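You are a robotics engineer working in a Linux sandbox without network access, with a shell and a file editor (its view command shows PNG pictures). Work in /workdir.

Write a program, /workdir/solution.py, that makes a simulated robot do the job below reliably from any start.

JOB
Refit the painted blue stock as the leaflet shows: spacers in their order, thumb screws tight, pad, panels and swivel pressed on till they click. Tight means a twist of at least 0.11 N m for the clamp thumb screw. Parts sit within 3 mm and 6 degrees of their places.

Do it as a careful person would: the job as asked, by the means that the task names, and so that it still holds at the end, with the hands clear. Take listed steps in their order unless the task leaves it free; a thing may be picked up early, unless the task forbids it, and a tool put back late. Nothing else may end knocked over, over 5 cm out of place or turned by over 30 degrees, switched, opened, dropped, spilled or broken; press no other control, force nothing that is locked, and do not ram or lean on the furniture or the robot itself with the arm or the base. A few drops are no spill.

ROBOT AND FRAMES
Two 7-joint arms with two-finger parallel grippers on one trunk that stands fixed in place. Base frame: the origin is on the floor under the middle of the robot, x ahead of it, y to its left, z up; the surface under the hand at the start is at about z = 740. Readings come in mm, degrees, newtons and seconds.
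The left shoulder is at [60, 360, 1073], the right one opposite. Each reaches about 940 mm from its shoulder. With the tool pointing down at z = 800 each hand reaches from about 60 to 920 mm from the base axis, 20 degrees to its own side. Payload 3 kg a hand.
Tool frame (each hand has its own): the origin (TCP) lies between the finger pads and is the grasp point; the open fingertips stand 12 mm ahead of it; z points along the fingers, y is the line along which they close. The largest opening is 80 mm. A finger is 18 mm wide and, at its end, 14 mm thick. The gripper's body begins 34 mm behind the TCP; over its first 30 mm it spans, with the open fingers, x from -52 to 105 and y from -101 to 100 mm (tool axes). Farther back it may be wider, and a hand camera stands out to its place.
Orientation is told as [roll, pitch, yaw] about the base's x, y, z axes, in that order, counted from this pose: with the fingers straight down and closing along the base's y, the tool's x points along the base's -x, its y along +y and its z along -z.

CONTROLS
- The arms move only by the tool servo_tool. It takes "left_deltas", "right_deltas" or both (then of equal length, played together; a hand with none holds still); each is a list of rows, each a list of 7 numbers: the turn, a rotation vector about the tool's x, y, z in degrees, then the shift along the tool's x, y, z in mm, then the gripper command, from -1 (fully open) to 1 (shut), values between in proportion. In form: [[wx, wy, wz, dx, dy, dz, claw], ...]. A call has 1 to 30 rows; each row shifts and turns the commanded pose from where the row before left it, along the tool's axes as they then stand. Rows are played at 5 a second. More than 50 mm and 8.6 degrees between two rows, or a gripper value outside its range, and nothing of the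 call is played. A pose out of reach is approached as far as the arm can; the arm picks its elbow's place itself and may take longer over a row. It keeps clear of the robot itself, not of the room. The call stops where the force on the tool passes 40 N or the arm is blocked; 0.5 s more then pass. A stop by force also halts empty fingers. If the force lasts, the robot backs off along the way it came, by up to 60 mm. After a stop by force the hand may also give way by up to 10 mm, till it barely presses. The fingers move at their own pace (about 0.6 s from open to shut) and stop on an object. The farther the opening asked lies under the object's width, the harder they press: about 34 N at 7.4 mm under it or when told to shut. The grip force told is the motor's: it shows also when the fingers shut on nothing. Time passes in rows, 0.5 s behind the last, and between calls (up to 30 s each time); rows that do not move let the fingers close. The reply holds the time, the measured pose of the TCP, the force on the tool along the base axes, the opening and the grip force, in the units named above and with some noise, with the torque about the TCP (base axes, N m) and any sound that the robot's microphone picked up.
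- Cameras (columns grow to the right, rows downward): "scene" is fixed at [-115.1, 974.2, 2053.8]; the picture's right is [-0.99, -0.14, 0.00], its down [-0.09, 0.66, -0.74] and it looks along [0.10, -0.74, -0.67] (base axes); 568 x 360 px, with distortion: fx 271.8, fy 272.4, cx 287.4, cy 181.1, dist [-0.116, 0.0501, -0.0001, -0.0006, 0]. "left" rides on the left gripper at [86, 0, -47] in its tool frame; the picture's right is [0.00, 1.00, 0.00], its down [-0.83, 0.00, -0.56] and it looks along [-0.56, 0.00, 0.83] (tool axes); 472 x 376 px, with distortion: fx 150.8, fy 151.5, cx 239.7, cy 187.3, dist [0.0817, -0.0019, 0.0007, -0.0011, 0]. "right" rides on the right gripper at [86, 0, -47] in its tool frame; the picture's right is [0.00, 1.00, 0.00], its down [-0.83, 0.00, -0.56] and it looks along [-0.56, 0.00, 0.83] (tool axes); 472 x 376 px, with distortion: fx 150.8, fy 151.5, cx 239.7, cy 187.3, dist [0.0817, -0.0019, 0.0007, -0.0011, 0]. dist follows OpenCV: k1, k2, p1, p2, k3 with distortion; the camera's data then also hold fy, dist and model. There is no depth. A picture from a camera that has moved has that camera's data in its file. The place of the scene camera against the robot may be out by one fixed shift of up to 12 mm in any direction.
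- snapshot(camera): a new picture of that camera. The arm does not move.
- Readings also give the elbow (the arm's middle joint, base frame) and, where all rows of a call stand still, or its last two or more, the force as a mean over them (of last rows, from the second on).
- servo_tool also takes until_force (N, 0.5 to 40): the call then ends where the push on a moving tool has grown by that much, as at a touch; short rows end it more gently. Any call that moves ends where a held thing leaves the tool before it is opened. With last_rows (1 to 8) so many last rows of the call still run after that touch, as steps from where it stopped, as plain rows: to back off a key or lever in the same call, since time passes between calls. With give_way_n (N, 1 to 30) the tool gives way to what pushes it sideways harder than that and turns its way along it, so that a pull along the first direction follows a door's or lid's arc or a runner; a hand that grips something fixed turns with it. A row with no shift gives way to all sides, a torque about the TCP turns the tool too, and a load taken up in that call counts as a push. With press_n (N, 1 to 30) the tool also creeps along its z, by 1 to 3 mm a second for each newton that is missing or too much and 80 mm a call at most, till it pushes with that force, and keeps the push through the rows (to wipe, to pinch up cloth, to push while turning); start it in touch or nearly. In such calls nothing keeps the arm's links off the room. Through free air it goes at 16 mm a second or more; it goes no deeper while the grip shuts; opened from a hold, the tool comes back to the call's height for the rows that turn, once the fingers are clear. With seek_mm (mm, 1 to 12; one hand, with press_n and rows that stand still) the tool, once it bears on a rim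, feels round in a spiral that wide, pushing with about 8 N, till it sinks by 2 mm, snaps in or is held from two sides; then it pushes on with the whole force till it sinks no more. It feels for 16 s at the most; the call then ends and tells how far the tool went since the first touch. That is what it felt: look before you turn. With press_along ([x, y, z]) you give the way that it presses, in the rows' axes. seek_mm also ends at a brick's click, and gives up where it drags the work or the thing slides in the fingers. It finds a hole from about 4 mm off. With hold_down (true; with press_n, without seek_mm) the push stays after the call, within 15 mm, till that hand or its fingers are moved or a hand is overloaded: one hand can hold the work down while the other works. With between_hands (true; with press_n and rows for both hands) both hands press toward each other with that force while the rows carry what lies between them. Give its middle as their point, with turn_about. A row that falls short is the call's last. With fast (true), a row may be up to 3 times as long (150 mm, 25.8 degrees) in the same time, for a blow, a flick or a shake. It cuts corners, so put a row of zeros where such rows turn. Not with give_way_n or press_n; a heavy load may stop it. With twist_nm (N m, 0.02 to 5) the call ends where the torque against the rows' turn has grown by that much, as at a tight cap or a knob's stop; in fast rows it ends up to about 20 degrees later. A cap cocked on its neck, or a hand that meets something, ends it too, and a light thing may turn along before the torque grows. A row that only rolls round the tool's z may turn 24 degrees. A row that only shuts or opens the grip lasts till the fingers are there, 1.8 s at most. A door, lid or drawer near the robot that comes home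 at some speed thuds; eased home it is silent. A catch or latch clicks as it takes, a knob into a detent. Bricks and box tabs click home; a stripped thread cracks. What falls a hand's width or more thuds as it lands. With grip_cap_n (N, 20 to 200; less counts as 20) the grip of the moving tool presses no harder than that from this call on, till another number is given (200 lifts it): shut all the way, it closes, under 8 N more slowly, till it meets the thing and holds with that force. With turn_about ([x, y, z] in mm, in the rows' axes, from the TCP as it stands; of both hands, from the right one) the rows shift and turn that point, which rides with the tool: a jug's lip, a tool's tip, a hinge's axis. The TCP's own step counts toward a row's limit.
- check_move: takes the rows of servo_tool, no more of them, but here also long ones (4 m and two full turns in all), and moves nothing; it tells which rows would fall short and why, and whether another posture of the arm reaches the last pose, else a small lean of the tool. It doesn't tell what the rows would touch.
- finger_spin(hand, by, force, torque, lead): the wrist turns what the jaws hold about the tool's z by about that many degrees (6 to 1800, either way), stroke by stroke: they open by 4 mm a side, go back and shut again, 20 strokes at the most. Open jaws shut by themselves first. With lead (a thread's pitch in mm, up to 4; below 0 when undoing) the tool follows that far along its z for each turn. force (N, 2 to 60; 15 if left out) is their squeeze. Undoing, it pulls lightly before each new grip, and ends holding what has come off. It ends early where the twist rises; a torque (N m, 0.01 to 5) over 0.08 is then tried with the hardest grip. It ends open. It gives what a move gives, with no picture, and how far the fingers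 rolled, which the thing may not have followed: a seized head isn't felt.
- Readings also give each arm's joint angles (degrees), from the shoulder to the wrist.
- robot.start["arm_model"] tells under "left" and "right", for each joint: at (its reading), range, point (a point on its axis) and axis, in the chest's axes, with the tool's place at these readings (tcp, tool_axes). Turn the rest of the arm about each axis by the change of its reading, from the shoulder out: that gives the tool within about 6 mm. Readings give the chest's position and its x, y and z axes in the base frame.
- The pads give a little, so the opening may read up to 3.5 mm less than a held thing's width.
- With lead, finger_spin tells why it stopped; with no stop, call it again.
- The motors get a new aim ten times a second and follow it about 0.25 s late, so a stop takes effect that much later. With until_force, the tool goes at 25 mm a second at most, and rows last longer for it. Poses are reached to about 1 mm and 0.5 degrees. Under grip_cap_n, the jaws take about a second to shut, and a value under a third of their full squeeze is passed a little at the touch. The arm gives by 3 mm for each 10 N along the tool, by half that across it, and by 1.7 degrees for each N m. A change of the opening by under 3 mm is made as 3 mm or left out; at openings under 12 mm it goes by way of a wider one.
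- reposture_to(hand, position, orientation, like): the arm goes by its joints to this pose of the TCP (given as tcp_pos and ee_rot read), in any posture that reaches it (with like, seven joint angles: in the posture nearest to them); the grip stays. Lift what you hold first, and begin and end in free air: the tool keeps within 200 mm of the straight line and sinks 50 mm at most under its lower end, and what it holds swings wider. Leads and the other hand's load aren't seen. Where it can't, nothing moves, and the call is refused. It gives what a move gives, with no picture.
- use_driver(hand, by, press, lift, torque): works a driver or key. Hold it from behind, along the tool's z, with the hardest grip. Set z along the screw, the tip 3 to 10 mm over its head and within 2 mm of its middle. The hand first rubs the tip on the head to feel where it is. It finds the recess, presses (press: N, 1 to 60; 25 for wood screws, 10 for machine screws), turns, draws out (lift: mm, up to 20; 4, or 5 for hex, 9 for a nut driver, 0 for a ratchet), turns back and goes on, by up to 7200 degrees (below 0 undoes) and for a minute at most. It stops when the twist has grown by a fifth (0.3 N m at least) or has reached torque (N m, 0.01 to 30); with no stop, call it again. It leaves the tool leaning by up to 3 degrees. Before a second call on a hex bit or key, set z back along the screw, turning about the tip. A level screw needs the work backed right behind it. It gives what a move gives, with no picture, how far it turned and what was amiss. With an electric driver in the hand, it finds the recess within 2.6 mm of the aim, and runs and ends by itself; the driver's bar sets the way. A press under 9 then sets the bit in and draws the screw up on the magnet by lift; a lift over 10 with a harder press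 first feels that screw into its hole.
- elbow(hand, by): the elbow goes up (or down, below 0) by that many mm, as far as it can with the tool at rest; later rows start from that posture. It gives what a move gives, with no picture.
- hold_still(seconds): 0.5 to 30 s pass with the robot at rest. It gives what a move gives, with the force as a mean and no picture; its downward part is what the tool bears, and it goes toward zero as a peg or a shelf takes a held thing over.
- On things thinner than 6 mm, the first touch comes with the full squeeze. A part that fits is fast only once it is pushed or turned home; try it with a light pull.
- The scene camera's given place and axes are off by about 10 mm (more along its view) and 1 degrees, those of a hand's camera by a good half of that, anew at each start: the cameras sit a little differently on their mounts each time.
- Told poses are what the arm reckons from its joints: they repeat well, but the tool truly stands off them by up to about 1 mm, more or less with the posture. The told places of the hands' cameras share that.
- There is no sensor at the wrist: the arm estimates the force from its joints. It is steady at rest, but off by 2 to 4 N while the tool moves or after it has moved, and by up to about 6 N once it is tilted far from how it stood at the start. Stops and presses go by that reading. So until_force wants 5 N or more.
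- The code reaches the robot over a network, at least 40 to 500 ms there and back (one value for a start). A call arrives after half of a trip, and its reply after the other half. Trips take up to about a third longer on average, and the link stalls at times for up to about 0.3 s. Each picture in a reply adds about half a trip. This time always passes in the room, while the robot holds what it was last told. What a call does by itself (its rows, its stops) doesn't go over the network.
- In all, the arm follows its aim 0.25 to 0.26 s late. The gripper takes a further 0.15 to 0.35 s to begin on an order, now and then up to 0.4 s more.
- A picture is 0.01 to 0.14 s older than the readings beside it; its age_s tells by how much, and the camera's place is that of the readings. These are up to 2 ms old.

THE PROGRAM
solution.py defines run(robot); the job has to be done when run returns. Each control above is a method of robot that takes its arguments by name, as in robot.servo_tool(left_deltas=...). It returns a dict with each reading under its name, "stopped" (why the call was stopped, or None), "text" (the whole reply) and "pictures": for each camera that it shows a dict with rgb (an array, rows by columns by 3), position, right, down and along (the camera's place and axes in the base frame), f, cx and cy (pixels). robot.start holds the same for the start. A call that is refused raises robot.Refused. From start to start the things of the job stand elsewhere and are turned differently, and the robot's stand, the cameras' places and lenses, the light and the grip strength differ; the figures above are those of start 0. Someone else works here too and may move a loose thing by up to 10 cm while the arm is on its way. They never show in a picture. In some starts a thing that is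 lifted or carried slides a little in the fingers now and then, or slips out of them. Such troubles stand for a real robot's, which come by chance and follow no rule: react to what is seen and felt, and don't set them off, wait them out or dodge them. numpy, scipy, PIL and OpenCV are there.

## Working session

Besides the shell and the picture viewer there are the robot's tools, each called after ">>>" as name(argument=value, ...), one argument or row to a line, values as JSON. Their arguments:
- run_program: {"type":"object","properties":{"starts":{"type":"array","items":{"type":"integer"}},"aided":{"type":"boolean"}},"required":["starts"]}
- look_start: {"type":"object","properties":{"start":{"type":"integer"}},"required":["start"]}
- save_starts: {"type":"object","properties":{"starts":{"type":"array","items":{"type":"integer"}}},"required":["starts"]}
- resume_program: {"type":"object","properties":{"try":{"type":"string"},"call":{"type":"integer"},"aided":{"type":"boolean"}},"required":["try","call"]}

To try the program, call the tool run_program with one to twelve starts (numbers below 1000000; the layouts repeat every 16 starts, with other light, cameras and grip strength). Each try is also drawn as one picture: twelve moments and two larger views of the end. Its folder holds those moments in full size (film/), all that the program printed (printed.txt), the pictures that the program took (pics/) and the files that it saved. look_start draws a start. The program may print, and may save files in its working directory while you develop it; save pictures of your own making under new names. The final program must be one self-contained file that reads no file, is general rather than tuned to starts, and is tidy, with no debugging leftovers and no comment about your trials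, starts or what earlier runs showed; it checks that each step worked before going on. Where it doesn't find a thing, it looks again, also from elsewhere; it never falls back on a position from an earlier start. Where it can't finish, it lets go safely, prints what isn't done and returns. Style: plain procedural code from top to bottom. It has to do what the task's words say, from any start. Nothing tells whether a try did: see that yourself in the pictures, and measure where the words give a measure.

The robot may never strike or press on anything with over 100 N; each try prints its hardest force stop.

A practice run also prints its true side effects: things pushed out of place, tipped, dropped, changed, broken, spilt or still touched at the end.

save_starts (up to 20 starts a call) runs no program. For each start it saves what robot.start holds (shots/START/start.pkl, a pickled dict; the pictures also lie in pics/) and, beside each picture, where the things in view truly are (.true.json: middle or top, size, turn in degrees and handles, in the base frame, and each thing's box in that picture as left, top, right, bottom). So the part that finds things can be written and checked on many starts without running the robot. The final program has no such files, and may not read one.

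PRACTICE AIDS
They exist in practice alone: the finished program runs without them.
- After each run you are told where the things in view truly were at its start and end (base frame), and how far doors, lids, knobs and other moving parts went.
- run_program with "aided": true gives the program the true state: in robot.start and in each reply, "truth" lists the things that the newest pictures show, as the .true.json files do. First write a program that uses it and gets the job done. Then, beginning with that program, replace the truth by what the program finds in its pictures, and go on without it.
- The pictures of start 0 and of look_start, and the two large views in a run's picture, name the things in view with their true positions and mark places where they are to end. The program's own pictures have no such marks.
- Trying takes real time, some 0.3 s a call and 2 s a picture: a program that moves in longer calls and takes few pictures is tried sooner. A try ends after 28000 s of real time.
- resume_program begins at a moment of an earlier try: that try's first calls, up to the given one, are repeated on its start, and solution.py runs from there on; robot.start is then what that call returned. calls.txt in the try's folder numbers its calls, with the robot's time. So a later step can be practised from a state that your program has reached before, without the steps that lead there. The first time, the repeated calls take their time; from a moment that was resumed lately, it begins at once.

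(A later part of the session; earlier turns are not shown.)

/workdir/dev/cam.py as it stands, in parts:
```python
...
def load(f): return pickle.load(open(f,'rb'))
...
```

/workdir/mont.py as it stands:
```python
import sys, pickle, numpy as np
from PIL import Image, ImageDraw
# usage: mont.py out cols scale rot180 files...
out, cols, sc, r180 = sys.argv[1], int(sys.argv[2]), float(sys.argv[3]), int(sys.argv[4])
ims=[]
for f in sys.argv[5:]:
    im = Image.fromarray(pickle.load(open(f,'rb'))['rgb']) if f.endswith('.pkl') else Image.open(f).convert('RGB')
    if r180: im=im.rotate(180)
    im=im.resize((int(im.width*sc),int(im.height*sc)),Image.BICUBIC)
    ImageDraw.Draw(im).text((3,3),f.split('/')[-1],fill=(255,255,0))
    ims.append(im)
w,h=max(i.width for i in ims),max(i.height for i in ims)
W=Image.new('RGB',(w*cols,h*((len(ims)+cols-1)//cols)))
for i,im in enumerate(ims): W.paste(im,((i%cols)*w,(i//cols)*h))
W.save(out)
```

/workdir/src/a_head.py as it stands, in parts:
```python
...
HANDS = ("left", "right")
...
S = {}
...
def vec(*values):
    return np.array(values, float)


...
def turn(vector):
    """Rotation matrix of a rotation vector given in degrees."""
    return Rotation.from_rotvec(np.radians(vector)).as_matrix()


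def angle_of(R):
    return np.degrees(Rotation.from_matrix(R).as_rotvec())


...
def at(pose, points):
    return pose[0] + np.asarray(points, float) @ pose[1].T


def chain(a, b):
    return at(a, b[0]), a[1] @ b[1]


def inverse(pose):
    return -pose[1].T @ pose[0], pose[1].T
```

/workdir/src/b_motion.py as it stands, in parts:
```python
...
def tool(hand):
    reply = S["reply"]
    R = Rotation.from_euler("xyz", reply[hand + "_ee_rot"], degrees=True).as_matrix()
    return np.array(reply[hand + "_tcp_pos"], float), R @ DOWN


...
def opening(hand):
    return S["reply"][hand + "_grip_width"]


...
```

>>> run_program(
  starts=[9,10,11,12,13,14,15,3],
  aided=true,
)

```text
start 9: the program ran to its end; ended at 162 s after 170 calls; force stops 0; side effects: none; picture: runs/034_start9/film.png
truly, at the start (base frame, mm): white butt spacer middle [685.0, -364.0, 771.0], turned 0.0 degrees; grey butt spacer middle [685.0, -259.0, 771.0], turned 0.0 degrees; orange butt spacer middle [685.0, -312.0, 771.0], turned 0.0 degrees; blue cheek rest middle [503.0, -279.0, 771.0], turned -100.0 degrees; black recoil pad middle [685.0, -418.0, 771.0], turned 0.0 degrees; clamp thumb screw middle [647.0, 413.0, 753.0], turned -7.0 degrees; clamp thumb screw middle [470.0, 35.0, 754.0], turned 132.0 degrees; carbon side panel middle [780.0, 280.0, 755.0], turned 31.0 degrees; rubber grip panel middle [482.0, 393.0, 757.0], turned -21.0 degrees; push button swivel middle [519.0, 245.0, 784.0], turned 0.0 degrees; blue butt stock middle [676.0, 42.0, 785.0], turned -90.0 degrees; beige work board middle [630.0, -30.0, 764.0], turned -90.0 degrees
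truly, at the end (base frame, mm): white butt spacer middle [685.0, -364.0, 771.0], turned 0.0 degrees; grey butt spacer middle [685.0, -259.0, 771.0], turned 0.0 degrees; orange butt spacer middle [685.0, -312.0, 771.0], turned 0.0 degrees; black recoil pad middle [685.0, -418.0, 771.0], turned 0.0 degrees; clamp thumb screw middle [647.0, 413.0, 753.0], turned -7.0 degrees; clamp thumb screw middle [470.0, 35.0, 754.0], turned 132.0 degrees; carbon side panel middle [780.0, 280.0, 755.0], turned 31.0 degrees; rubber grip panel middle [482.0, 393.0, 757.0], turned -21.0 degrees; push button swivel middle [519.0, 245.0, 784.0], turned 0.0 degrees; beige work board middle [630.0, -30.0, 764.0], turned -90.0 degrees; blue butt stock middle [676.0, 42.0, 785.0], turned -90.0 degrees; stock leaflet middle [963.0, -43.0, 873.0], turned -95.0 degrees; brass rod guide middle [765.0, 495.0, 767.0], turned -90.0 degrees; patch tin middle [765.0, 590.0, 767.0], turned -90.0 degrees

start 10: the program ran to its end; ended at 145 s after 170 calls; force stops 0; side effects: none; picture: runs/034_start10/film.png
truly, at the start (base frame, mm): white butt spacer middle [685.0, -264.0, 771.0], turned 0.0 degrees; grey butt spacer middle [685.0, -159.0, 771.0], turned 0.0 degrees; orange butt spacer middle [685.0, -212.0, 771.0], turned 0.0 degrees; blue cheek rest middle [505.0, -42.0, 771.0], turned 41.0 degrees; black recoil pad middle [685.0, -318.0, 771.0], turned 0.0 degrees; clamp thumb screw middle [477.0, 475.0, 765.0], turned -105.0 degrees; clamp thumb screw middle [579.0, 106.0, 765.0], turned 53.0 degrees; carbon side panel middle [789.0, 401.0, 755.0], turned -163.0 degrees; rubber grip panel middle [554.0, 252.0, 762.0], turned 21.0 degrees; push button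 swivel middle [519.0, 345.0, 784.0], turned 0.0 degrees; blue butt stock middle [676.0, 142.0, 785.0], turned -90.0 degrees; beige work board middle [630.0, 70.0, 764.0], turned -90.0 degrees
truly, at the end (base frame, mm): white butt spacer middle [685.0, -264.0, 771.0], turned 0.0 degrees; grey butt spacer middle [685.0, -159.0, 771.0], turned 0.0 degrees; orange butt spacer middle [685.0, -212.0, 771.0], turned 0.0 degrees; blue cheek rest middle [505.0, -42.0, 771.0], turned 41.0 degrees; black recoil pad middle [685.0, -318.0, 771.0], turned 0.0 degrees; clamp thumb screw middle [477.0, 475.0, 765.0], turned -105.0 degrees; clamp thumb screw middle [579.0, 106.0, 765.0], turned 53.0 degrees; carbon side panel middle [789.0, 401.0, 755.0], turned -163.0 degrees; rubber grip panel middle [554.0, 252.0, 762.0], turned 21.0 degrees; push button swivel middle [519.0, 345.0, 784.0], turned 0.0 degrees; stock leaflet middle [933.0, -2.0, 873.0], turned -93.0 degrees; beige work board middle [630.0, 70.0, 764.0], turned -90.0 degrees; blue butt stock middle [676.0, 142.0, 785.0], turned -90.0 degrees; brass rod guide middle [765.0, 595.0, 767.0], turned -90.0 degrees; patch tin middle [765.0, 690.0, 767.0], turned -90.0 degrees

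start 11: the program ran to its end; ended at 146 s after 170 calls; force stops 0; side effects: none; picture: runs/034_start11/film.png
truly, at the start (base frame, mm): white butt spacer middle [585.0, -364.0, 771.0], turned 0.0 degrees; grey butt spacer middle [585.0, -259.0, 771.0], turned 0.0 degrees; orange butt spacer middle [585.0, -312.0, 771.0], turned 0.0 degrees; blue cheek rest middle [432.0, -436.0, 771.0], turned 103.0 degrees; black recoil pad middle [585.0, -418.0, 771.0], turned 0.0 degrees; clamp thumb screw middle [526.0, 247.0, 765.0], turned 147.0 degrees; clamp thumb screw middle [481.0, 343.0, 761.0], turned 156.0 degrees; carbon side panel middle [415.0, 144.0, 760.0], turned -77.0 degrees; rubber grip panel middle [662.0, 319.0, 763.0], turned -47.0 degrees; push button swivel middle [419.0, 245.0, 784.0], turned 0.0 degrees; blue butt stock middle [576.0, 43.0, 785.0], turned -90.0 degrees; beige work board middle [530.0, -30.0, 764.0], turned -90.0 degrees; brass rod guide middle [665.0, 495.0, 767.0], turned -90.0 degrees
truly, at the end (base frame, mm): white butt spacer middle [585.0, -364.0, 771.0], turned 0.0 degrees; grey butt spacer middle [585.0, -259.0, 771.0], turned 0.0 degrees; orange butt spacer middle [585.0, -312.0, 771.0], turned 0.0 degrees; blue cheek rest middle [432.0, -436.0, 771.0], turned 103.0 degrees; black recoil pad middle [585.0, -418.0, 771.0], turned 0.0 degrees; clamp thumb screw middle [526.0, 247.0, 765.0], turned 147.0 degrees; clamp thumb screw middle [481.0, 343.0, 761.0], turned 156.0 degrees; carbon side panel middle [415.0, 144.0, 760.0], turned -77.0 degrees; rubber grip panel middle [662.0, 319.0, 763.0], turned -47.0 degrees; push button swivel middle [419.0, 245.0, 784.0], turned 0.0 degrees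; beige work board middle [530.0, -30.0, 764.0], turned -90.0 degrees; blue butt stock middle [576.0, 43.0, 785.0], turned -90.0 degrees; stock leaflet middle [870.0, 2.0, 873.0], turned -108.0 degrees; brass rod guide middle [665.0, 495.0, 767.0], turned -90.0 degrees; patch tin middle [665.0, 590.0, 767.0], turned -90.0 degrees

start 12: the program ran to its end; ended at 152 s after 170 calls; force stops 0; side effects: none; picture: runs/034_start12/film.png
truly, at the start (base frame, mm): white butt spacer middle [635.0, -264.0, 771.0], turned 0.0 degrees; grey butt spacer middle [635.0, -159.0, 771.0], turned 0.0 degrees; orange butt spacer middle [635.0, -212.0, 771.0], turned 0.0 degrees; blue cheek rest middle [470.0, -28.0, 771.0], turned 66.0 degrees; black recoil pad middle [635.0, -318.0, 771.0], turned 0.0 degrees; clamp thumb screw middle [535.0, 351.0, 766.0], turned -147.0 degrees; clamp thumb screw middle [508.0, 258.0, 766.0], turned -112.0 degrees; carbon side panel middle [743.0, 431.0, 755.0], turned 129.0 degrees; rubber grip panel middle [632.0, 403.0, 762.0], turned 132.0 degrees; push button swivel middle [469.0, 345.0, 784.0], turned 0.0 degrees; blue butt stock middle [626.0, 143.0, 785.0], turned -90.0 degrees; beige work board middle [580.0, 70.0, 764.0], turned -90.0 degrees; stock leaflet middle [911.0, 48.0, 873.0], turned -93.0 degrees
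truly, at the end (base frame, mm): white butt spacer middle [635.0, -264.0, 771.0], turned 0.0 degrees; grey butt spacer middle [635.0, -159.0, 771.0], turned 0.0 degrees; orange butt spacer middle [635.0, -212.0, 771.0], turned 0.0 degrees; blue cheek rest middle [470.0, -28.0, 771.0], turned 66.0 degrees; black recoil pad middle [635.0, -318.0, 771.0], turned 0.0 degrees; clamp thumb screw middle [535.0, 351.0, 766.0], turned -147.0 degrees; clamp thumb screw middle [508.0, 258.0, 766.0], turned -112.0 degrees; carbon side panel middle [743.0, 431.0, 755.0], turned 129.0 degrees; rubber grip panel middle [632.0, 403.0, 762.0], turned 132.0 degrees; push button swivel middle [469.0, 345.0, 784.0], turned 0.0 degrees; beige work board middle [580.0, 70.0, 764.0], turned -90.0 degrees; blue butt stock middle [626.0, 143.0, 785.0], turned -90.0 degrees; stock leaflet middle [911.0, 48.0, 873.0], turned -93.0 degrees; brass rod guide middle [715.0, 595.0, 767.0], turned -90.0 degrees; patch tin middle [715.0, 690.0, 767.0], turned -90.0 degrees

start 13: the program ran to its end; ended at 143 s after 170 calls; force stops 0; side effects: none; picture: runs/034_start13/film.png
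truly, at the start (base frame, mm): white butt spacer middle [635.0, -264.0, 771.0], turned 0.0 degrees; grey butt spacer middle [635.0, -159.0, 771.0], turned 0.0 degrees; orange butt spacer middle [635.0, -212.0, 771.0], turned 0.0 degrees; blue cheek rest middle [469.0, -338.0, 771.0], turned 114.0 degrees; black recoil pad middle [635.0, -318.0, 771.0], turned 0.0 degrees; clamp thumb screw middle [616.0, 449.0, 765.0], turned -62.0 degrees; clamp thumb screw middle [517.0, 158.0, 765.0], turned 10.0 degrees; carbon side panel middle [729.0, 435.0, 756.0], turned -177.0 degrees; rubber grip panel middle [482.0, 258.0, 762.0], turned 125.0 degrees; push button swivel middle [469.0, 345.0, 784.0], turned 0.0 degrees; blue butt stock middle [626.0, 143.0, 785.0], turned -90.0 degrees; beige work board middle [580.0, 70.0, 764.0], turned -90.0 degrees; stock leaflet middle [918.0, 30.0, 873.0], turned -88.0 degrees
truly, at the end (base frame, mm): white butt spacer middle [635.0, -264.0, 771.0], turned 0.0 degrees; grey butt spacer middle [635.0, -159.0, 771.0], turned 0.0 degrees; orange butt spacer middle [635.0, -212.0, 771.0], turned 0.0 degrees; blue cheek rest middle [469.0, -338.0, 771.0], turned 114.0 degrees; black recoil pad middle [635.0, -318.0, 771.0], turned 0.0 degrees; clamp thumb screw middle [616.0, 449.0, 765.0], turned -62.0 degrees; clamp thumb screw middle [517.0, 158.0, 765.0], turned 10.0 degrees; carbon side panel middle [729.0, 435.0, 756.0], turned -177.0 degrees; rubber grip panel middle [482.0, 258.0, 762.0], turned 125.0 degrees; push button swivel middle [469.0, 345.0, 784.0], turned 0.0 degrees; beige work board middle [580.0, 70.0, 764.0], turned -90.0 degrees; blue butt stock middle [626.0, 143.0, 785.0], turned -90.0 degrees; stock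 leaflet middle [918.0, 30.0, 873.0], turned -88.0 degrees; brass rod guide middle [715.0, 595.0, 767.0], turned -90.0 degrees

start 14: the program ran to its end; ended at 146 s after 170 calls; force stops 0; side effects: none; picture: runs/034_start14/film.png
truly, at the start (base frame, mm): white butt spacer middle [585.0, -364.0, 771.0], turned 0.0 degrees; grey butt spacer middle [585.0, -259.0, 771.0], turned 0.0 degrees; orange butt spacer middle [585.0, -312.0, 771.0], turned 0.0 degrees; blue cheek rest middle [419.0, 22.0, 771.0], turned 163.0 degrees; black recoil pad middle [585.0, -418.0, 771.0], turned 0.0 degrees; clamp thumb screw middle [531.0, 268.0, 765.0], turned 119.0 degrees; clamp thumb screw middle [690.0, 341.0, 765.0], turned -45.0 degrees; carbon side panel middle [630.0, 320.0, 764.0], turned -90.0 degrees; rubber grip panel middle [496.0, 356.0, 762.0], turned 88.0 degrees; push button swivel middle [419.0, 245.0, 784.0], turned 0.0 degrees; blue butt stock middle [576.0, 43.0, 785.0], turned -90.0 degrees; beige work board middle [530.0, -30.0, 764.0], turned -90.0 degrees; stock leaflet middle [842.0, -49.0, 873.0], turned -89.0 degrees
truly, at the end (base frame, mm): white butt spacer middle [585.0, -364.0, 771.0], turned 0.0 degrees; grey butt spacer middle [585.0, -259.0, 771.0], turned 0.0 degrees; orange butt spacer middle [585.0, -312.0, 771.0], turned 0.0 degrees; blue cheek rest middle [419.0, 22.0, 771.0], turned 163.0 degrees; black recoil pad middle [585.0, -418.0, 771.0], turned 0.0 degrees; clamp thumb screw middle [531.0, 268.0, 765.0], turned 119.0 degrees; carbon side panel middle [630.0, 320.0, 764.0], turned -90.0 degrees; rubber grip panel middle [496.0, 356.0, 762.0], turned 88.0 degrees; push button swivel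 middle [419.0, 245.0, 784.0], turned 0.0 degrees; beige work board middle [530.0, -30.0, 764.0], turned -90.0 degrees; blue butt stock middle [576.0, 43.0, 785.0], turned -90.0 degrees; stock leaflet middle [842.0, -49.0, 873.0], turned -89.0 degrees; brass rod guide middle [665.0, 495.0, 767.0], turned -90.0 degrees

start 15: the program ran to its end; ended at 146 s after 170 calls; force stops 0; side effects: none; picture: runs/034_start15/film.png
truly, at the start (base frame, mm): white butt spacer middle [635.0, -314.0, 771.0], turned 0.0 degrees; grey butt spacer middle [635.0, -209.0, 771.0], turned 0.0 degrees; orange butt spacer middle [635.0, -262.0, 771.0], turned 0.0 degrees; blue cheek rest middle [480.0, 9.0, 771.0], turned 118.0 degrees; black recoil pad middle [635.0, -368.0, 771.0], turned 0.0 degrees; clamp thumb screw middle [592.0, 300.0, 766.0], turned -168.0 degrees; clamp thumb screw middle [504.0, 348.0, 766.0], turned -15.0 degrees; carbon side panel middle [746.0, 376.0, 755.0], turned 41.0 degrees; rubber grip panel middle [484.0, 162.0, 762.0], turned 160.0 degrees; blue butt stock middle [626.0, 92.0, 785.0], turned -90.0 degrees; beige work board middle [580.0, 20.0, 764.0], turned -90.0 degrees; stock leaflet middle [908.0, 17.0, 873.0], turned -84.0 degrees; wooden rod handle middle [860.0, 495.0, 811.0], turned -90.0 degrees
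truly, at the end (base frame, mm): white butt spacer middle [635.0, -314.0, 771.0], turned 0.0 degrees; grey butt spacer middle [635.0, -209.0, 771.0], turned 0.0 degrees; orange butt spacer middle [635.0, -262.0, 771.0], turned 0.0 degrees; blue cheek rest middle [480.0, 9.0, 771.0], turned 118.0 degrees; black recoil pad middle [635.0, -368.0, 771.0], turned 0.0 degrees; clamp thumb screw middle [592.0, 300.0, 766.0], turned -168.0 degrees; clamp thumb screw middle [504.0, 348.0, 766.0], turned -15.0 degrees; carbon side panel middle [746.0, 376.0, 755.0], turned 41.0 degrees; rubber grip panel middle [484.0, 162.0, 762.0], turned 160.0 degrees; push button swivel middle [469.0, 295.0, 784.0], turned 0.0 degrees; beige work board middle [580.0, 20.0, 764.0], turned -90.0 degrees; blue butt stock middle [626.0, 92.0, 785.0], turned -90.0 degrees; stock leaflet middle [908.0, 17.0, 873.0], turned -84.0 degrees; brass rod guide middle [715.0, 545.0, 767.0], turned -90.0 degrees

start 3: the program ran to its end; ended at 157 s after 167 calls; force stops 0; side effects: none; picture: runs/034_start3/film.png
truly, at the start (base frame, mm): white butt spacer middle [635.0, -364.0, 771.0], turned 0.0 degrees; grey butt spacer middle [635.0, -259.0, 771.0], turned 0.0 degrees; orange butt spacer middle [635.0, -312.0, 771.0], turned 0.0 degrees; blue cheek rest middle [458.0, -405.0, 771.0], turned -170.0 degrees; black recoil pad middle [635.0, -418.0, 771.0], turned 0.0 degrees; clamp thumb screw middle [766.0, 186.0, 749.0], turned -37.0 degrees; clamp thumb screw middle [477.0, 54.0, 766.0], turned 89.0 degrees; carbon side panel middle [755.0, 100.0, 748.0], turned -87.0 degrees; rubber grip panel middle [563.0, 367.0, 762.0], turned -144.0 degrees; push button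 swivel middle [469.0, 245.0, 784.0], turned 0.0 degrees; blue butt stock middle [626.0, 43.0, 785.0], turned -90.0 degrees; beige work board middle [580.0, -30.0, 764.0], turned -90.0 degrees
truly, at the end (base frame, mm): white butt spacer middle [635.0, -364.0, 771.0], turned 0.0 degrees; grey butt spacer middle [635.0, -259.0, 771.0], turned 0.0 degrees; orange butt spacer middle [635.0, -312.0, 771.0], turned 0.0 degrees; blue cheek rest middle [458.0, -405.0, 771.0], turned -170.0 degrees; black recoil pad middle [635.0, -418.0, 771.0], turned 0.0 degrees; clamp thumb screw middle [766.0, 186.0, 749.0], turned -37.0 degrees; clamp thumb screw middle [477.0, 54.0, 766.0], turned 89.0 degrees; carbon side panel middle [755.0, 100.0, 748.0], turned -87.0 degrees; rubber grip panel middle [563.0, 367.0, 762.0], turned -144.0 degrees; push button swivel middle [469.0, 245.0, 784.0], turned 0.0 degrees; stock leaflet middle [895.0, -142.0, 873.0], turned -85.0 degrees; beige work board middle [580.0, -30.0, 764.0], turned -90.0 degrees; blue butt stock middle [626.0, 43.0, 785.0], turned -90.0 degrees; brass rod guide middle [715.0, 495.0, 767.0], turned -90.0 degrees; patch tin middle [715.0, 590.0, 767.0], turned -90.0 degrees
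no reach carbon
```

```bash
cd /workdir; python - <<'E'
import pickle,glob,numpy as np
from PIL import Image, ImageDraw
fs=sorted(glob.glob('runs/03[34]_start*/leaflet.pkl'))
print(len(fs))
W=Image.new('RGB',(5*380,3*300))
for i,f in enumerate(fs):
    im=Image.fromarray(pickle.load(open(f,'rb'))['rgb']).rotate(180).crop((46,40,426,340)); ImageDraw.Draw(im).text((2,2),f.split('/')[1],fill=(255,255,0)); W.paste(im,(i%5*380,i//5*300))
W.save('v/a.png')
E
python mont.py v/b.png 4 1 1 runs/03[34]_start*/over_left1.pkl
```

```text
14
```

View /workdir/v/a.png

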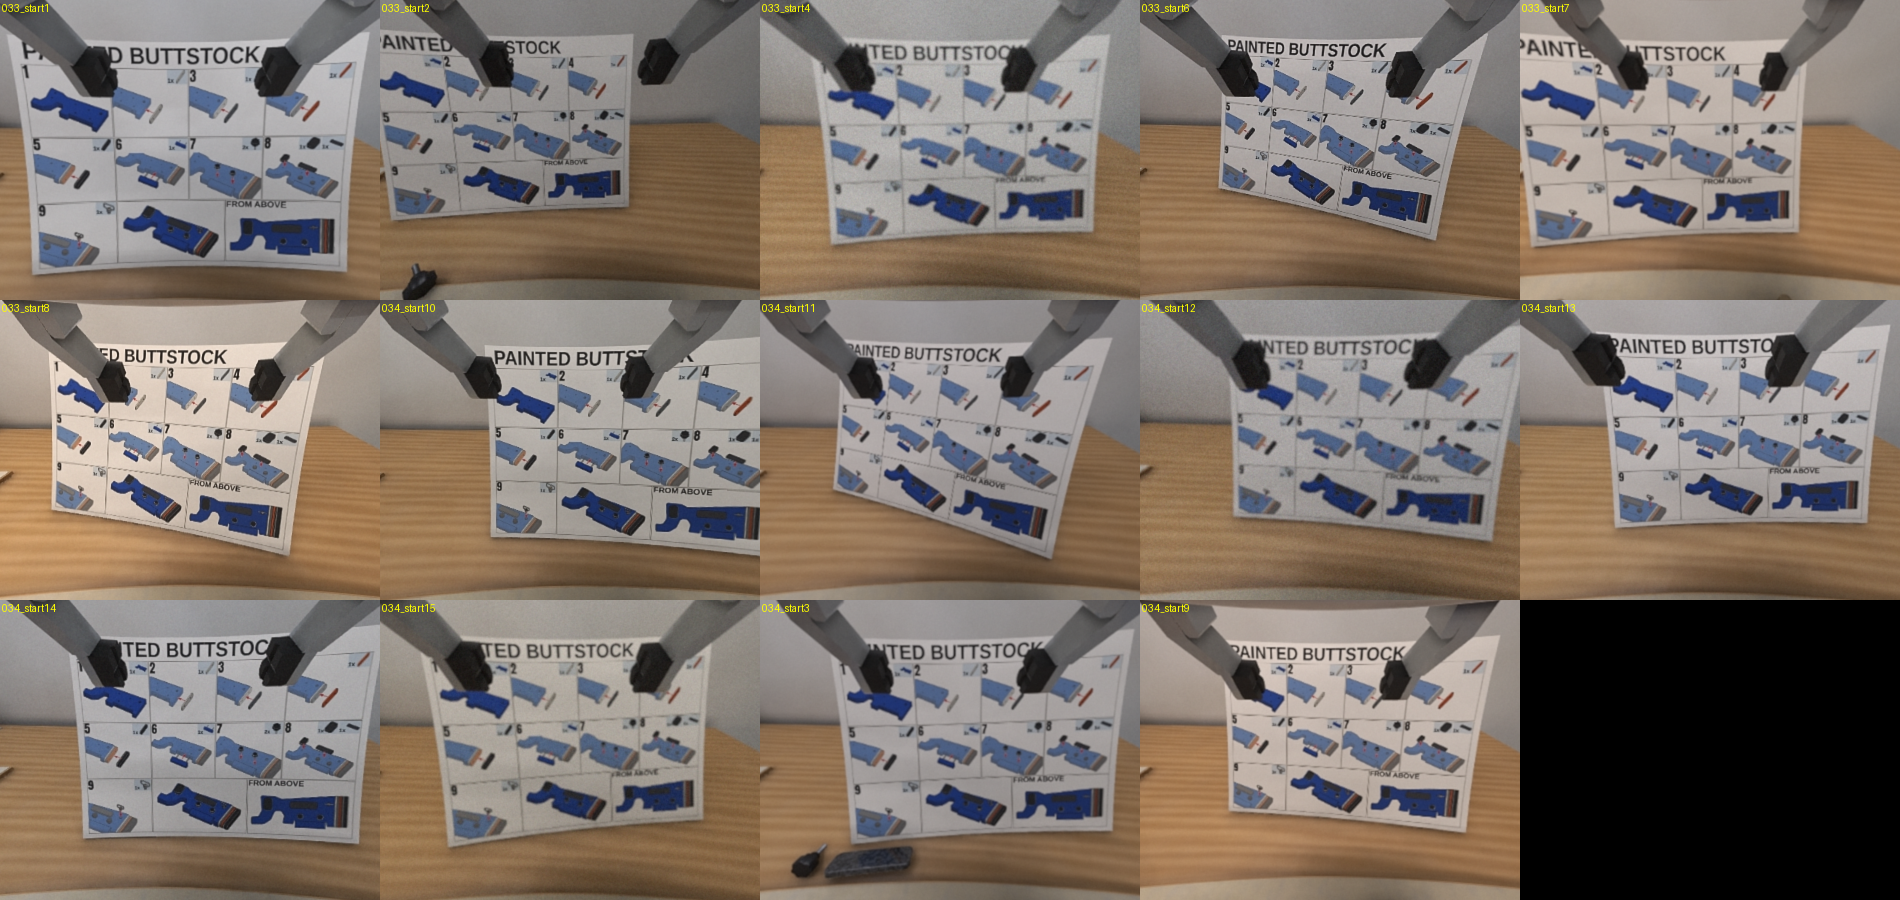

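View /workdir/v/b.png

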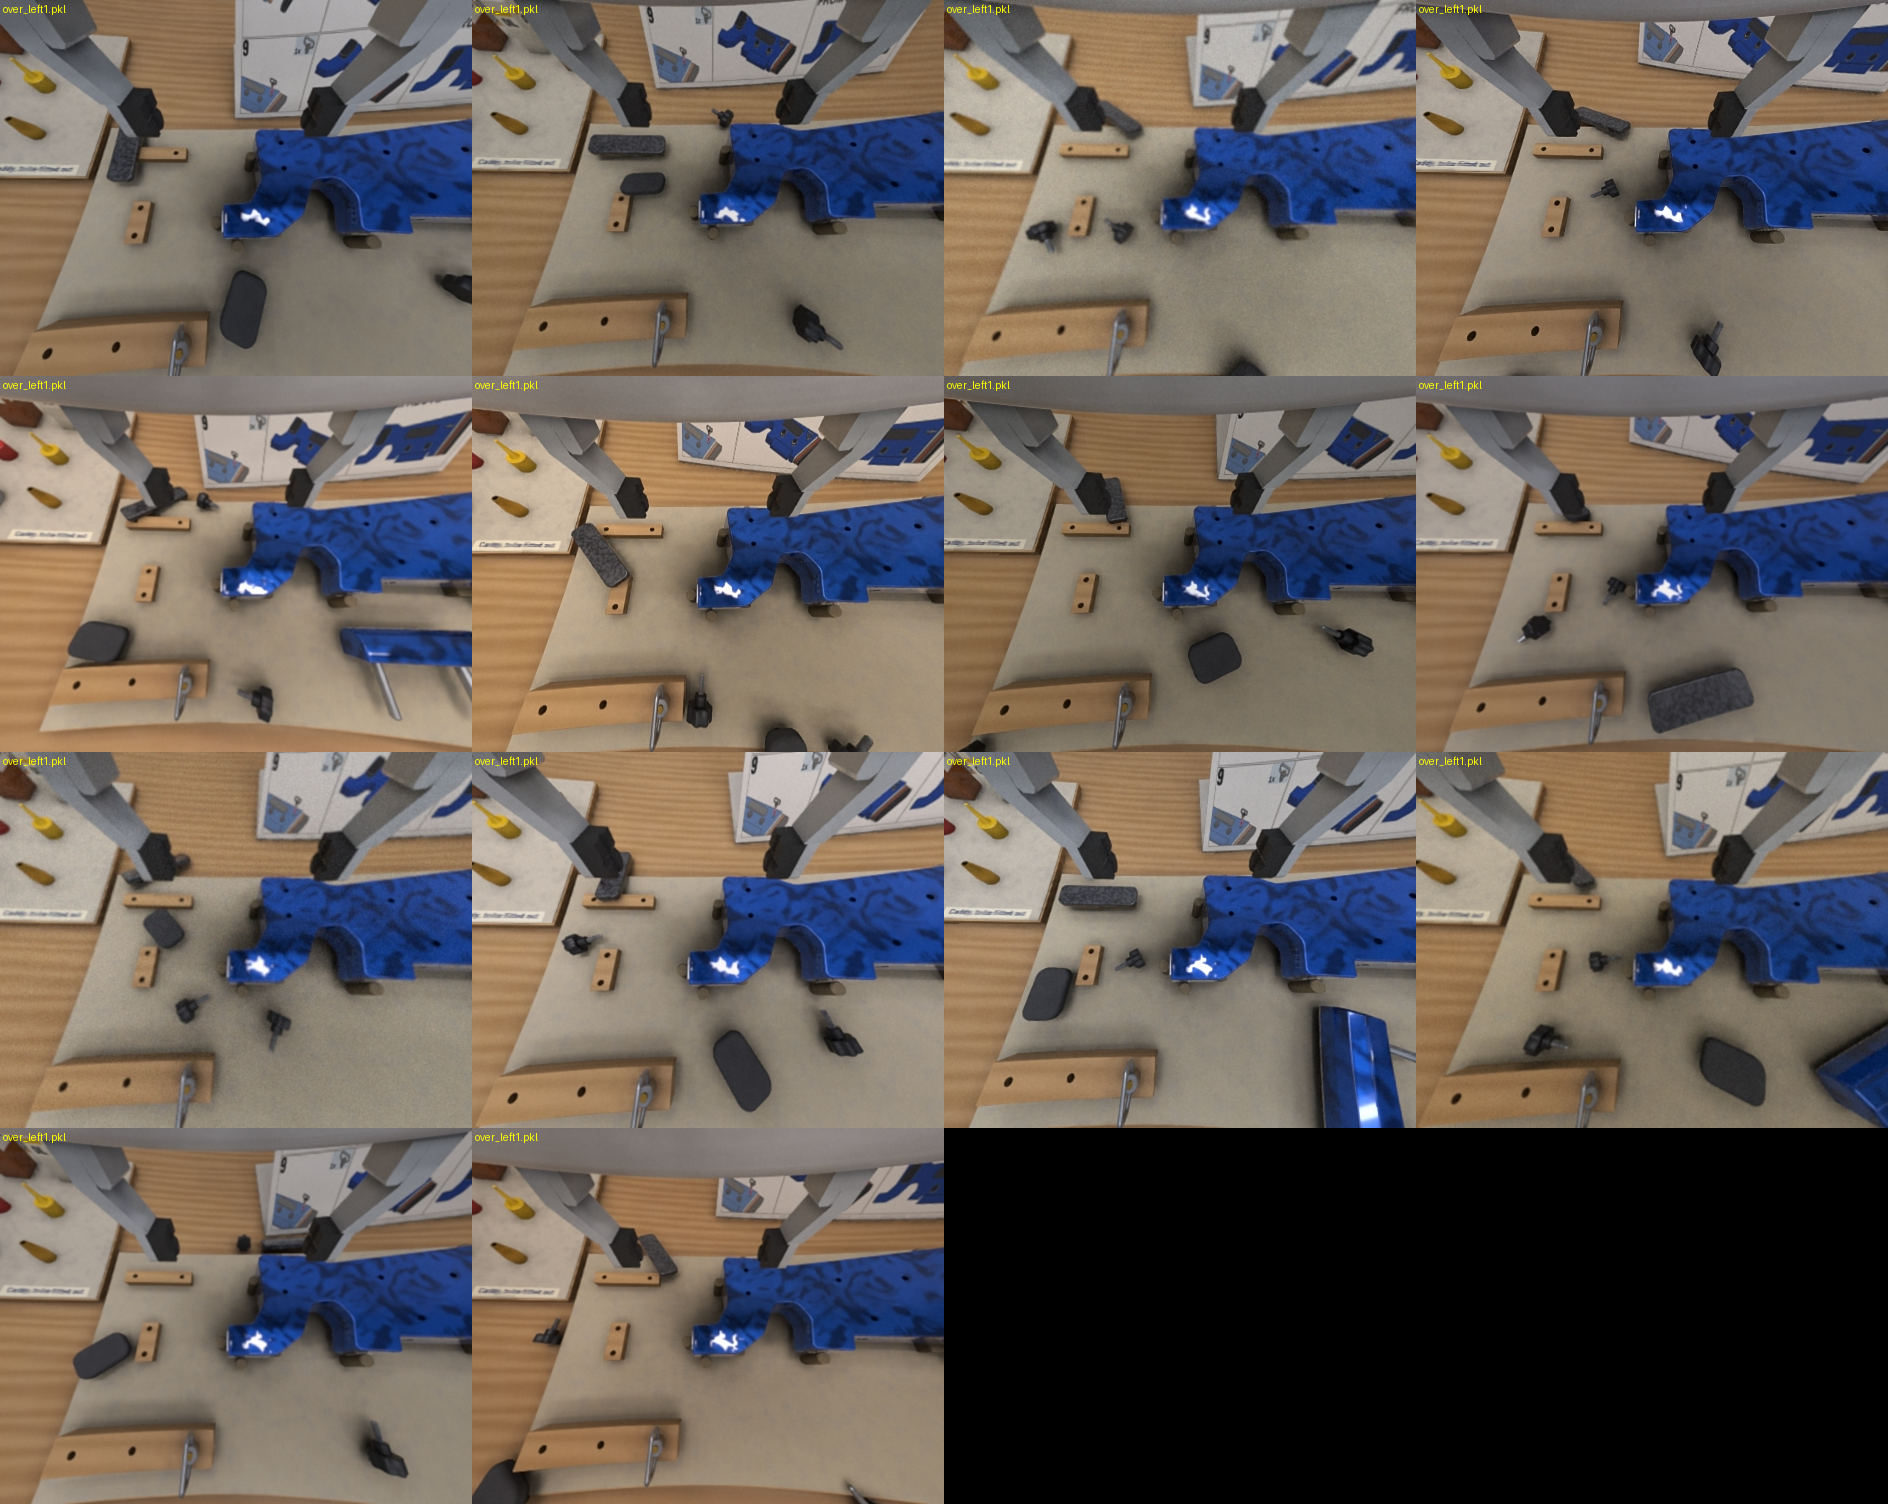

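```bash
cd /workdir; cat > src/c_vision.py <<'E'


# ---------------------------------------------------------------- pictures and silhouette fitting

def view_of(picture, camera, **more):
    """Bundles a picture with what is needed to project into it."""
    u, _, vt = np.linalg.svd(np.array([picture["right"], picture["down"], picture["along"]], float).T)
    return dict(camera=camera, told=(np.array(picture["position"], float), u @ vt), maps={},
                rgb=cv2.GaussianBlur(np.asarray(picture["rgb"], np.float32), (0, 0), 0.6), dist=picture["dist"],
                f=vec(picture["f"], picture["fy"]), middle=vec(picture["cx"], picture["cy"]), **more)


def snap(hand):
    picture = S["robot"].snapshot(camera=hand)["pictures"][hand]
    return view_of(picture, hand, tool=tool(hand), jaws=opening(hand))


def eye(view, change=0.0):
    """Pose of the camera with the correction of its mount."""
    mount = S["mount"][view["camera"]] + change
    return chain(view["told"], (mount[:3], turn(mount[3:])))


def pixels(view, local):
    """Pixel places of points given in the camera's axes."""
    flat = local[..., :2] / np.maximum(local[..., 2:], 1.0)
    x, y = flat[..., 0], flat[..., 1]
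    k1, k2, p1, p2 = view["dist"][:4]
    r2 = np.minimum(x * x + y * y, 6.0)
    gain = 1 + k1 * r2 + k2 * r2 * r2
    bent = [x * gain + 2 * p1 * x * y + p2 * (r2 + 2 * x * x), y * gain + p1 * (r2 + 2 * y * y) + 2 * p2 * x * y]
    return np.stack(bent, -1) * view["f"] + view["middle"]


def project(view, points):
    return pixels(view, at(inverse(eye(view)), points))


def sample(image, uv, outside=0.0):
    uv = np.clip(uv, -50, 2000).astype(np.float32).reshape(-1, uv.shape[-2], 2)
    return cv2.remap(image, uv, None, cv2.INTER_LINEAR, borderValue=outside)


def tint(view, weights):
    """One-channel picture in which a thing of this colour is bright."""
    if weights not in view["maps"]:
        view["maps"][weights] = view["rgb"] @ np.array(weights, np.float32) / S["white"][view["camera"]]
    return view["maps"][weights]


def along_edges(view, corners, seen_from, spacing=3.0):
    """Evenly spaced points on a closed polygon, with the edge that each lies on."""
    following = np.roll(corners, -1, 0)
    uv = np.clip(pixels(view, at(seen_from, corners)), -300, 800)
    ends = np.concatenate([[0], np.cumsum(np.linalg.norm(np.roll(uv, -1, 0) - uv, axis=1))])
    steps = np.linspace(0, ends[-1], max(8, int(ends[-1] / spacing)), endpoint=False)
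    edge = np.clip(np.searchsorted(ends, steps, "right") - 1, 0, len(corners) - 1)
    share = (steps - ends[edge]) / np.maximum(np.diff(ends)[edge], 1e-9)
    way = following[edge] - corners[edge]
    return corners[edge] + share[:, None] * way, way


def hull_of(view, piece, seen_from):
    """Points on the silhouette of a convex piece, with their edge directions."""
    local = at(seen_from, piece)
    flat = local[:, :2] / np.maximum(local[:, 2:], 1.0)
    order = cv2.convexHull(flat.astype(np.float32), returnPoints=False)[:, 0]
    return along_edges(view, piece[order], seen_from)


def paint(view, mask, pieces, pose):
    seen_from = chain(inverse(eye(view)), pose)
    for piece in pieces:
        if at(seen_from, piece)[:, 2].max() > 5:
            uv = pixels(view, at(seen_from, hull_of(view, piece, seen_from)[0]))
            cv2.fillPoly(mask, [np.round(np.clip(uv, -3000, 3000) * 8).astype(np.int32)], 1, shift=3)
    return mask


def covered(view, things=()):
    """Mask of what the hand's own fingers and the given (shape, pose) pairs hide."""
    if "fingers" not in view["maps"]:
        mask = np.zeros(view["rgb"].shape[:2], np.uint8)
        if "tool" in view:
            paint(view, mask, finger_pieces(view["jaws"]), view["tool"])
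            mask[GRIPPER_ROW:] = 1
        view["maps"]["fingers"] = mask
    mask = view["maps"]["fingers"].copy()
    for shape, pose in things:
        paint(view, mask, shape["pieces"], pose)
    return cv2.dilate(mask, np.ones((5, 5), np.uint8))


def contour(view, shape, pose, hidden):
    """Visible silhouette points in the shape's axes, their pixels and their outward normals."""
    seen_from = chain(inverse(eye(view)), pose)
    own = np.zeros_like(hidden)
    if "outline" in shape:
        points, ways = along_edges(view, shape["outline"], seen_from)
        sight = points - inverse(seen_from)[0]
        sight /= np.linalg.norm(sight, axis=1, keepdims=True)
        facing_away = (np.cross(Z, ways) * sight).sum(1) / np.linalg.norm(ways, axis=1) > 0.03
        points, ways = points[facing_away], ways[facing_away]
    else:
        points, ways = map(np.concatenate, zip(*(hull_of(view, piece, seen_from) for piece in shape["pieces"])))
        paint(view, own, shape["pieces"], pose)
    local = at(seen_from, points)
    uv = pixels(view, local)
    tangent = pixels(view, at(seen_from, points + 0.01 * ways)) - uv
    normal = tangent[:, ::-1] * vec(1, -1) / np.maximum(np.linalg.norm(tangent, axis=1, keepdims=True), 1e-9)
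    if not len(uv):
        return points, uv, normal
    free = (sample(hidden, uv + 2 * normal, 1)[0] + sample(hidden, uv - 2 * normal, 1)[0] == 0) & (local[:, 2] > 15)
    free &= sample(own, uv + 2 * normal)[0] == 0
    return points[free], uv[free], normal[free]


def find_edges(image, uv, normal, reach):
    """Offset and strength of the steepest fall of brightness along each normal."""
    steps = np.arange(-math.ceil(2 * reach) - 3, math.ceil(2 * reach) + 4) * 0.5
    line = uv[:, None] + steps[:, None] * normal[:, None]
    side = normal[:, None, ::-1] * vec(1, -1)
    profile = sum(sample(image, line + k * side, np.nan) for k in (-1, 0, 1)) / 3
    fall = np.nan_to_num(profile[:, :-4] - profile[:, 4:])
    steps, inner = steps[3:-3], fall[:, 1:-1]
    peak = (inner >= fall[:, :-2]) & (inner > fall[:, 2:])
    best = np.argmax(inner * peak * np.exp(-0.5 * (steps / reach) ** 2), axis=1)
    rows = np.arange(len(uv))
    before, top, after = (fall[rows, best + k] for k in range(3))
    fine = 0.25 * (before - after) / np.minimum(before - 2 * top + after, -1e-6)
    return steps[best] + np.clip(fine, -0.5, 0.5), np.maximum(top, 0) * peak[rows, best]


def nudged(pose, change):
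    return pose[0] + change[:3], turn(change[3:6]) @ pose[1]


def fit(shape, pose, views, play, reaches=(6, 4, 2.5, 1.5, 1.5), behind=(), mount_play=0.0):
    """Moves a shape until its silhouette lies on the edges in the views.

    play holds the expected errors of the pose (shift, then turn, along the base axes); with
    mount_play the camera's mount is corrected as well. Returns the pose and the share of the
    silhouette that found an edge.
    """
    play = np.concatenate([play, [0.3], mount_play * vec(1, 1, 1, 0.12, 0.12, 0.12)])
    loose = np.flatnonzero(play)
    total, support = np.zeros(13), 0.0
    masks = [covered(view, behind) for view in views]
    for reach in reaches:
        slopes, misses, weights = [], [], []
        for view, mask in zip(views, masks):
            points, uv, normal = contour(view, shape, pose, mask)
            if len(points) < 4:
                continue
            offset, strength = find_edges(tint(view, shape["tint"]), uv, normal, reach)
            local = at(inverse(eye(view)), at(pose, points))
            slope = np.stack([((pixels(view, local + 0.05 * axis) - uv) * normal).sum(1) for axis in (X, Y, Z)], 1) / 0.05
            world = slope @ eye(view)[1].T
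            slopes.append(np.hstack([world, np.radians(np.cross(points @ pose[1].T, world)), np.ones((len(uv), 1)),
                                     -slope, np.radians(np.cross(slope, local))]))
            misses.append(offset - total[6])
            weights.append(np.clip(strength / shape["contrast"], 0, 1) ** 2)
        if not slopes:
            return pose, 0.0
        slopes, misses, weights = np.vstack(slopes)[:, loose], np.concatenate(misses), np.concatenate(weights)
        change = np.zeros(13)
        for scale in (reach, reach / 2, reach / 4, reach / 4):
            trust = weights / (1 + ((misses - slopes @ change[loose]) / scale) ** 2)
            normal_matrix = slopes.T @ (slopes * trust[:, None]) + np.diag(play[loose] ** -2.0)
            change[loose] = np.linalg.solve(normal_matrix, slopes.T @ (trust * misses) - total[loose] / play[loose] ** 2)
        pose, total = nudged(pose, change), total + change
        if mount_play:
            S["mount"][views[0]["camera"]] = S["mount"][views[0]["camera"]] + change[7:]
        support = np.mean(np.sqrt(weights) * np.exp(-0.5 * ((misses - slopes @ change[loose]) / 0.7) ** 2))
    return pose, support
E
cat > dev/base.py <<'E'
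import pickle, glob, sys, time
from PIL import Image, ImageDraw
for f in ('a_head', 'b_motion', 'c_vision', 'd_shapes'):
    exec(open('/workdir/src/%s.py' % f).read())
np.set_printoptions(suppress=True, precision=2, linewidth=200)
RUNS = {int(d.split('start')[-1]): d for d in sorted(glob.glob('/workdir/runs/03[34]_start*'))}
def lv(f):
    p = pickle.load(open(f, 'rb'))
    return view_of(p, p['hand'], tool=p['tool'], jaws=p['w'], truth=p['truth'], raw=p['rgb'], name=f.split('/')[-1][:-4])
def lvs(s, pat): return [lv(f) for f in sorted(glob.glob(RUNS[s] + '/' + pat + '.pkl'))]
def tr(v, name):
    t = v['truth'] or []
    if isinstance(t, dict): t = t['things']
    return [x for x in t if name in x['name']]
def fresh():
    S['mount'] = {c: np.zeros(6) for c in ('left', 'right', 'scene')}; S['white'] = {c: 130.0 for c in ('left', 'right', 'scene')}
fresh()
def overlay(v, things, scale=3, crop=None, mask=None, g=0.7):
    im = Image.fromarray((255 * (v['raw'] / 255.) ** g).astype(np.uint8)); im = im.resize((im.width * scale, im.height * scale), Image.BICUBIC)
    d = ImageDraw.Draw(im); m = covered(v) if mask is None else mask; alluv = []
    for shape, pose in things:
        p, uv, n = contour(v, shape, pose, m)
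        alluv += list(uv)
        for (u, w) in (uv + 0.5) * scale - 0.5: d.rectangle([u - .5, w - .5, u + .5, w + .5], fill=(255, 255, 0))
    if crop:
        c = ((np.min(alluv, 0) + np.max(alluv, 0)) / 2 if alluv else vec(236, 188)) * scale
        im = im.crop((int(c[0] - crop[0] / 2), int(c[1] - crop[1] / 2), int(c[0] + crop[0] / 2), int(c[1] + crop[1] / 2)))
    return im
def sheet(ims, cols, out='/workdir/v/a.png', labels=None):
    w, h = max(i.width for i in ims), max(i.height for i in ims)
    W = Image.new('RGB', (w * cols, h * ((len(ims) + cols - 1) // cols)))
    for i, im in enumerate(ims):
        W.paste(im, (i % cols * w, i // cols * h))
        if labels: ImageDraw.Draw(W).text((i % cols * w + 3, i // cols * h + 3), str(labels[i]), fill=(0, 255, 0))
    W.save(out)
def flat(vs, o, u, w, a0, a1, b0, b1, res=0.25, grid=10, g=0.6, mode='median'):
    o, u, w = map(np.array, (o, u, w))
    a, b = np.meshgrid(np.arange(a0, a1, res), np.arange(b0, b1, res)); P = o + a[..., None] * u + b[..., None] * w
    ims = []
    for v in vs:
        uv = project(v, P).astype(np.float32)
        im = cv2.remap(v['raw'], uv, None, cv2.INTER_CUBIC).astype(float); im[sample(covered(v), uv, 1) > 0] = np.nan; ims.append(im)
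    return ims
def gridim(im, a0, a1, b0, b1, res, grid=10, g=0.6):
    im = Image.fromarray((255 * (np.nan_to_num(im).clip(0, 255) / 255.) ** g).astype(np.uint8)); d = ImageDraw.Draw(im)
    A = range(-(-a0 // grid) * grid, a1 + 1, grid)
    for b in range(-(-b0 // grid) * grid, b1 + 1, grid):
        d.text((0, (b - b0) / res - 5), str(b), fill=(255, 255, 0))
        for a in A:
            x, y = (a - a0) / res, (b - b0) / res; d.line([x - 1, y, x + 1, y], fill=(255, 0, 0)); d.line([x, y - 1, x, y + 1], fill=(255, 0, 0))
    for a in A: d.text(((a - a0) / res - 8, 0), str(a), fill=(255, 255, 0))
    return im
E
cat > src/d_shapes.py <<'E'


# ---------------------------------------------------------------- shapes
GRIPPER_ROW = 335
BLUE, DARK = (-1.0, 0.0, 1.0), (-1.0, 0.0, 0.0)
def box(x, y, z):
    return np.array([(a, b, c) for a in x for b in y for c in z], float)
def finger_pieces(jaws):
    tip = box((-9, 9), (0, 14), (-12, 12.5))
    link = np.vstack([box((-10, 10), (0, 17), (-8,)), box((-16, 16), (0, 45), (-35,))])
    return [(piece + Y * jaws / 2) * vec(1, side, 1) for piece in (tip, link) for side in (-1, 1)]
OUT = np.array([(113,-95.5),(-20,-95.5),(-20,-71),(0.3,-69),(0.3,61),(-15.5,64),(-14.5,104.5),(20,100),(39.5,113),(41,120),(39,138),(33,143),(0,156),(-21,186),(-22,238),(10.5,238.3),(12.5,209),(38,195),(106.5,199),(104.5,139),(93,112)]) - [46, 72.5]
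STOCK = dict(outline=np.c_[OUT, np.full(len(OUT), 19.0)], tint=BLUE, contrast=0.25)
E
cat > dev/t1.py <<'E'
exec(open('/workdir/dev/base.py').read())
for s in sorted(RUNS):
    fresh(); out = []
    for h in HANDS:
        vs = lvs(s, 'cal_%s*' % h)
        c = np.array(tr(vs[1], 'butt stock')[0]['centre'])
        t = time.time()
        pose, sup = fit(STOCK, (c, np.eye(3)), vs, vec(5, 5, 2, 0.5, 0.5, 2), reaches=(10, 8, 6, 4, 2.5, 1.5, 1.5, 1.5), mount_play=5)
        print(s, h[0], pose[0] - c, angle_of(pose[1]), S['mount'][h], '%.2f %.1fs' % (sup, time.time() - t))
        if s == 2 and h == 'left': sheet([overlay(v, [(STOCK, pose)], 2) for v in vs[:6]], 2)
E
python dev/t1.py
```

```text
1 l [ 1.44  2.41 -0.83] [ 0.04 -0.25  0.08] [-0.36  3.   10.25 -0.98  0.32  0.1 ] 0.85 0.1s
1 r [-0.49  1.68 -1.62] [ 0.17  0.04 -0.1 ] [-2.54  1.79 11.21 -0.01  0.07 -0.22] 0.86 0.1s
2 l [ 0.91  1.75 -0.09] [-0.13 -0.34  0.36] [ 6.34 -5.46 -1.07 -0.18  0.27  0.36] 0.87 0.1s
2 r [ 1.17 -0.34 -0.58] [ 0.04 -0.16  0.03] [ 1.37 -4.56  5.24 -0.04  0.29  0.28] 0.87 0.1s
3 l [ 0.9   1.7  -0.58] [ 0.04 -0.37 -0.03] [ 5.29 -0.94 -1.04  0.03  0.31 -0.13] 0.87 0.1s
3 r [ 0.91  0.31 -0.86] [ 0.08 -0.16 -0.05] [-1.31 -1.28 -8.72  0.21 -0.29 -0.06] 0.86 0.1s
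4 l [ 1.07  1.17 -0.68] [ 0.01 -0.27  0.08] [-4.68 -1.92  0.9  -0.6  -0.08 -0.08] 0.84 0.2s
4 r [ 0.16 -0.32 -0.62] [-0.04 -0.35  0.47] [-2.32 -2.88 -5.46 -0.06 -0.22 -0.26] 0.83 0.1s
6 l [-0.31  1.34 -0.51] [-0.05 -0.29  0.11] [-2.5   2.49  2.78  0.16  0.17 -0.26] 0.90 0.1s
6 r [ 1.6   1.28 -1.11] [ 0.02 -0.11  0.06] [-1.03 -2.31  8.46  0.05 -0.18  0.4 ] 0.87 0.1s
7 l [ 0.16 -0.16 -0.1 ] [ 0.04 -0.25 -0.07] [ -3.11  -6.62 -12.37   0.01   0.53  -0.42] 0.87 0.1s
7 r [ 0.15  2.5  -1.19] [ 0.03 -0.12  0.1 ] [ 1.49 -3.32 -3.68 -0.06  0.23  0.35] 0.87 0.1s
8 l [ 1.25  2.75 -0.2 ] [ 0.19 -0.35  0.04] [ 2.35  2.34 -4.06 -0.41  0.25  0.46] 0.88 0.1s
8 r [ 1.21  1.55 -0.82] [ 0.29  0.03 -0.14] [ 3.9  -4.32  3.07 -0.71  0.01  0.67] 0.88 0.1s
9 l [ 1.98  1.3  -1.46] [-0.03 -0.48 -0.12] [-2.11  0.46 -7.03  0.23 -0.01  0.01] 0.87 0.1s
9 r [-0.73  1.87 -1.19] [-0.02 -0.17  0.17] [ -2.4    1.04 -11.06  -0.44  -0.55  -0.16] 0.89 0.1s
10 l [-0.65  2.99 -0.55] [ 0.13 -0.27  0.15] [-2.38  0.57 -4.15 -0.52 -0.29  0.33] 0.89 0.1s
10 r [ 1.93  2.9  -0.59] [ 0.08 -0.19  0.15] [-10.1    3.37  -6.21  -0.51  -0.28   0.03] 0.89 0.1s
11 l [1.42 1.27 0.57] [ 0.17 -0.43  0.43] [-1.87  0.38 -5.71 -0.17 -0.25  0.55] 0.87 0.1s
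11 r [-0.32  1.54 -0.8 ] [0.18 0.   0.08] [  3.07  -1.72 -10.16  -0.41   0.26   0.41] 0.84 0.1s
12 l [ 0.93  1.93 -0.68] [ 0.07 -0.35  0.15] [ 4.75 -1.12  6.17 -0.23  0.8  -0.63] 0.85 0.1s
12 r [ 0.35  0.77 -1.18] [ 0.06 -0.14  0.14] [ 4.22  3.37  6.99  0.23 -0.69 -0.03] 0.85 0.1s
13 l [ 0.59  0.13 -0.51] [ 0.05 -0.34  0.23] [-6.34 -0.31 10.83 -0.17  0.21 -0.11] 0.86 0.1s
13 r [-0.51  1.91 -1.37] [ 0.02 -0.21  0.22] [ 2.05  3.49  4.4  -0.52  0.21 -0.75] 0.87 0.1s
14 l [ 0.09  1.84 -0.57] [-0.   -0.15 -0.08] [ 2.42 -2.72  5.3  -0.27  1.02 -0.03] 0.89 0.1s
14 r [ 1.3   1.01 -1.89] [ 0.04 -0.04  0.12] [ 3.16 -0.3  -2.23 -0.11 -0.38 -0.19] 0.88 0.1s
15 l [ 1.33  1.37 -0.57] [-0.   -0.26  0.08] [-2.82  1.32  9.31 -0.48  0.08 -0.36] 0.84 0.1s
15 r [ 0.25  0.83 -1.15] [-0.07 -0.14  0.01] [ 1.92 -3.06 -2.47 -0.23 -0.12  0.3 ] 0.86 0.1s
```

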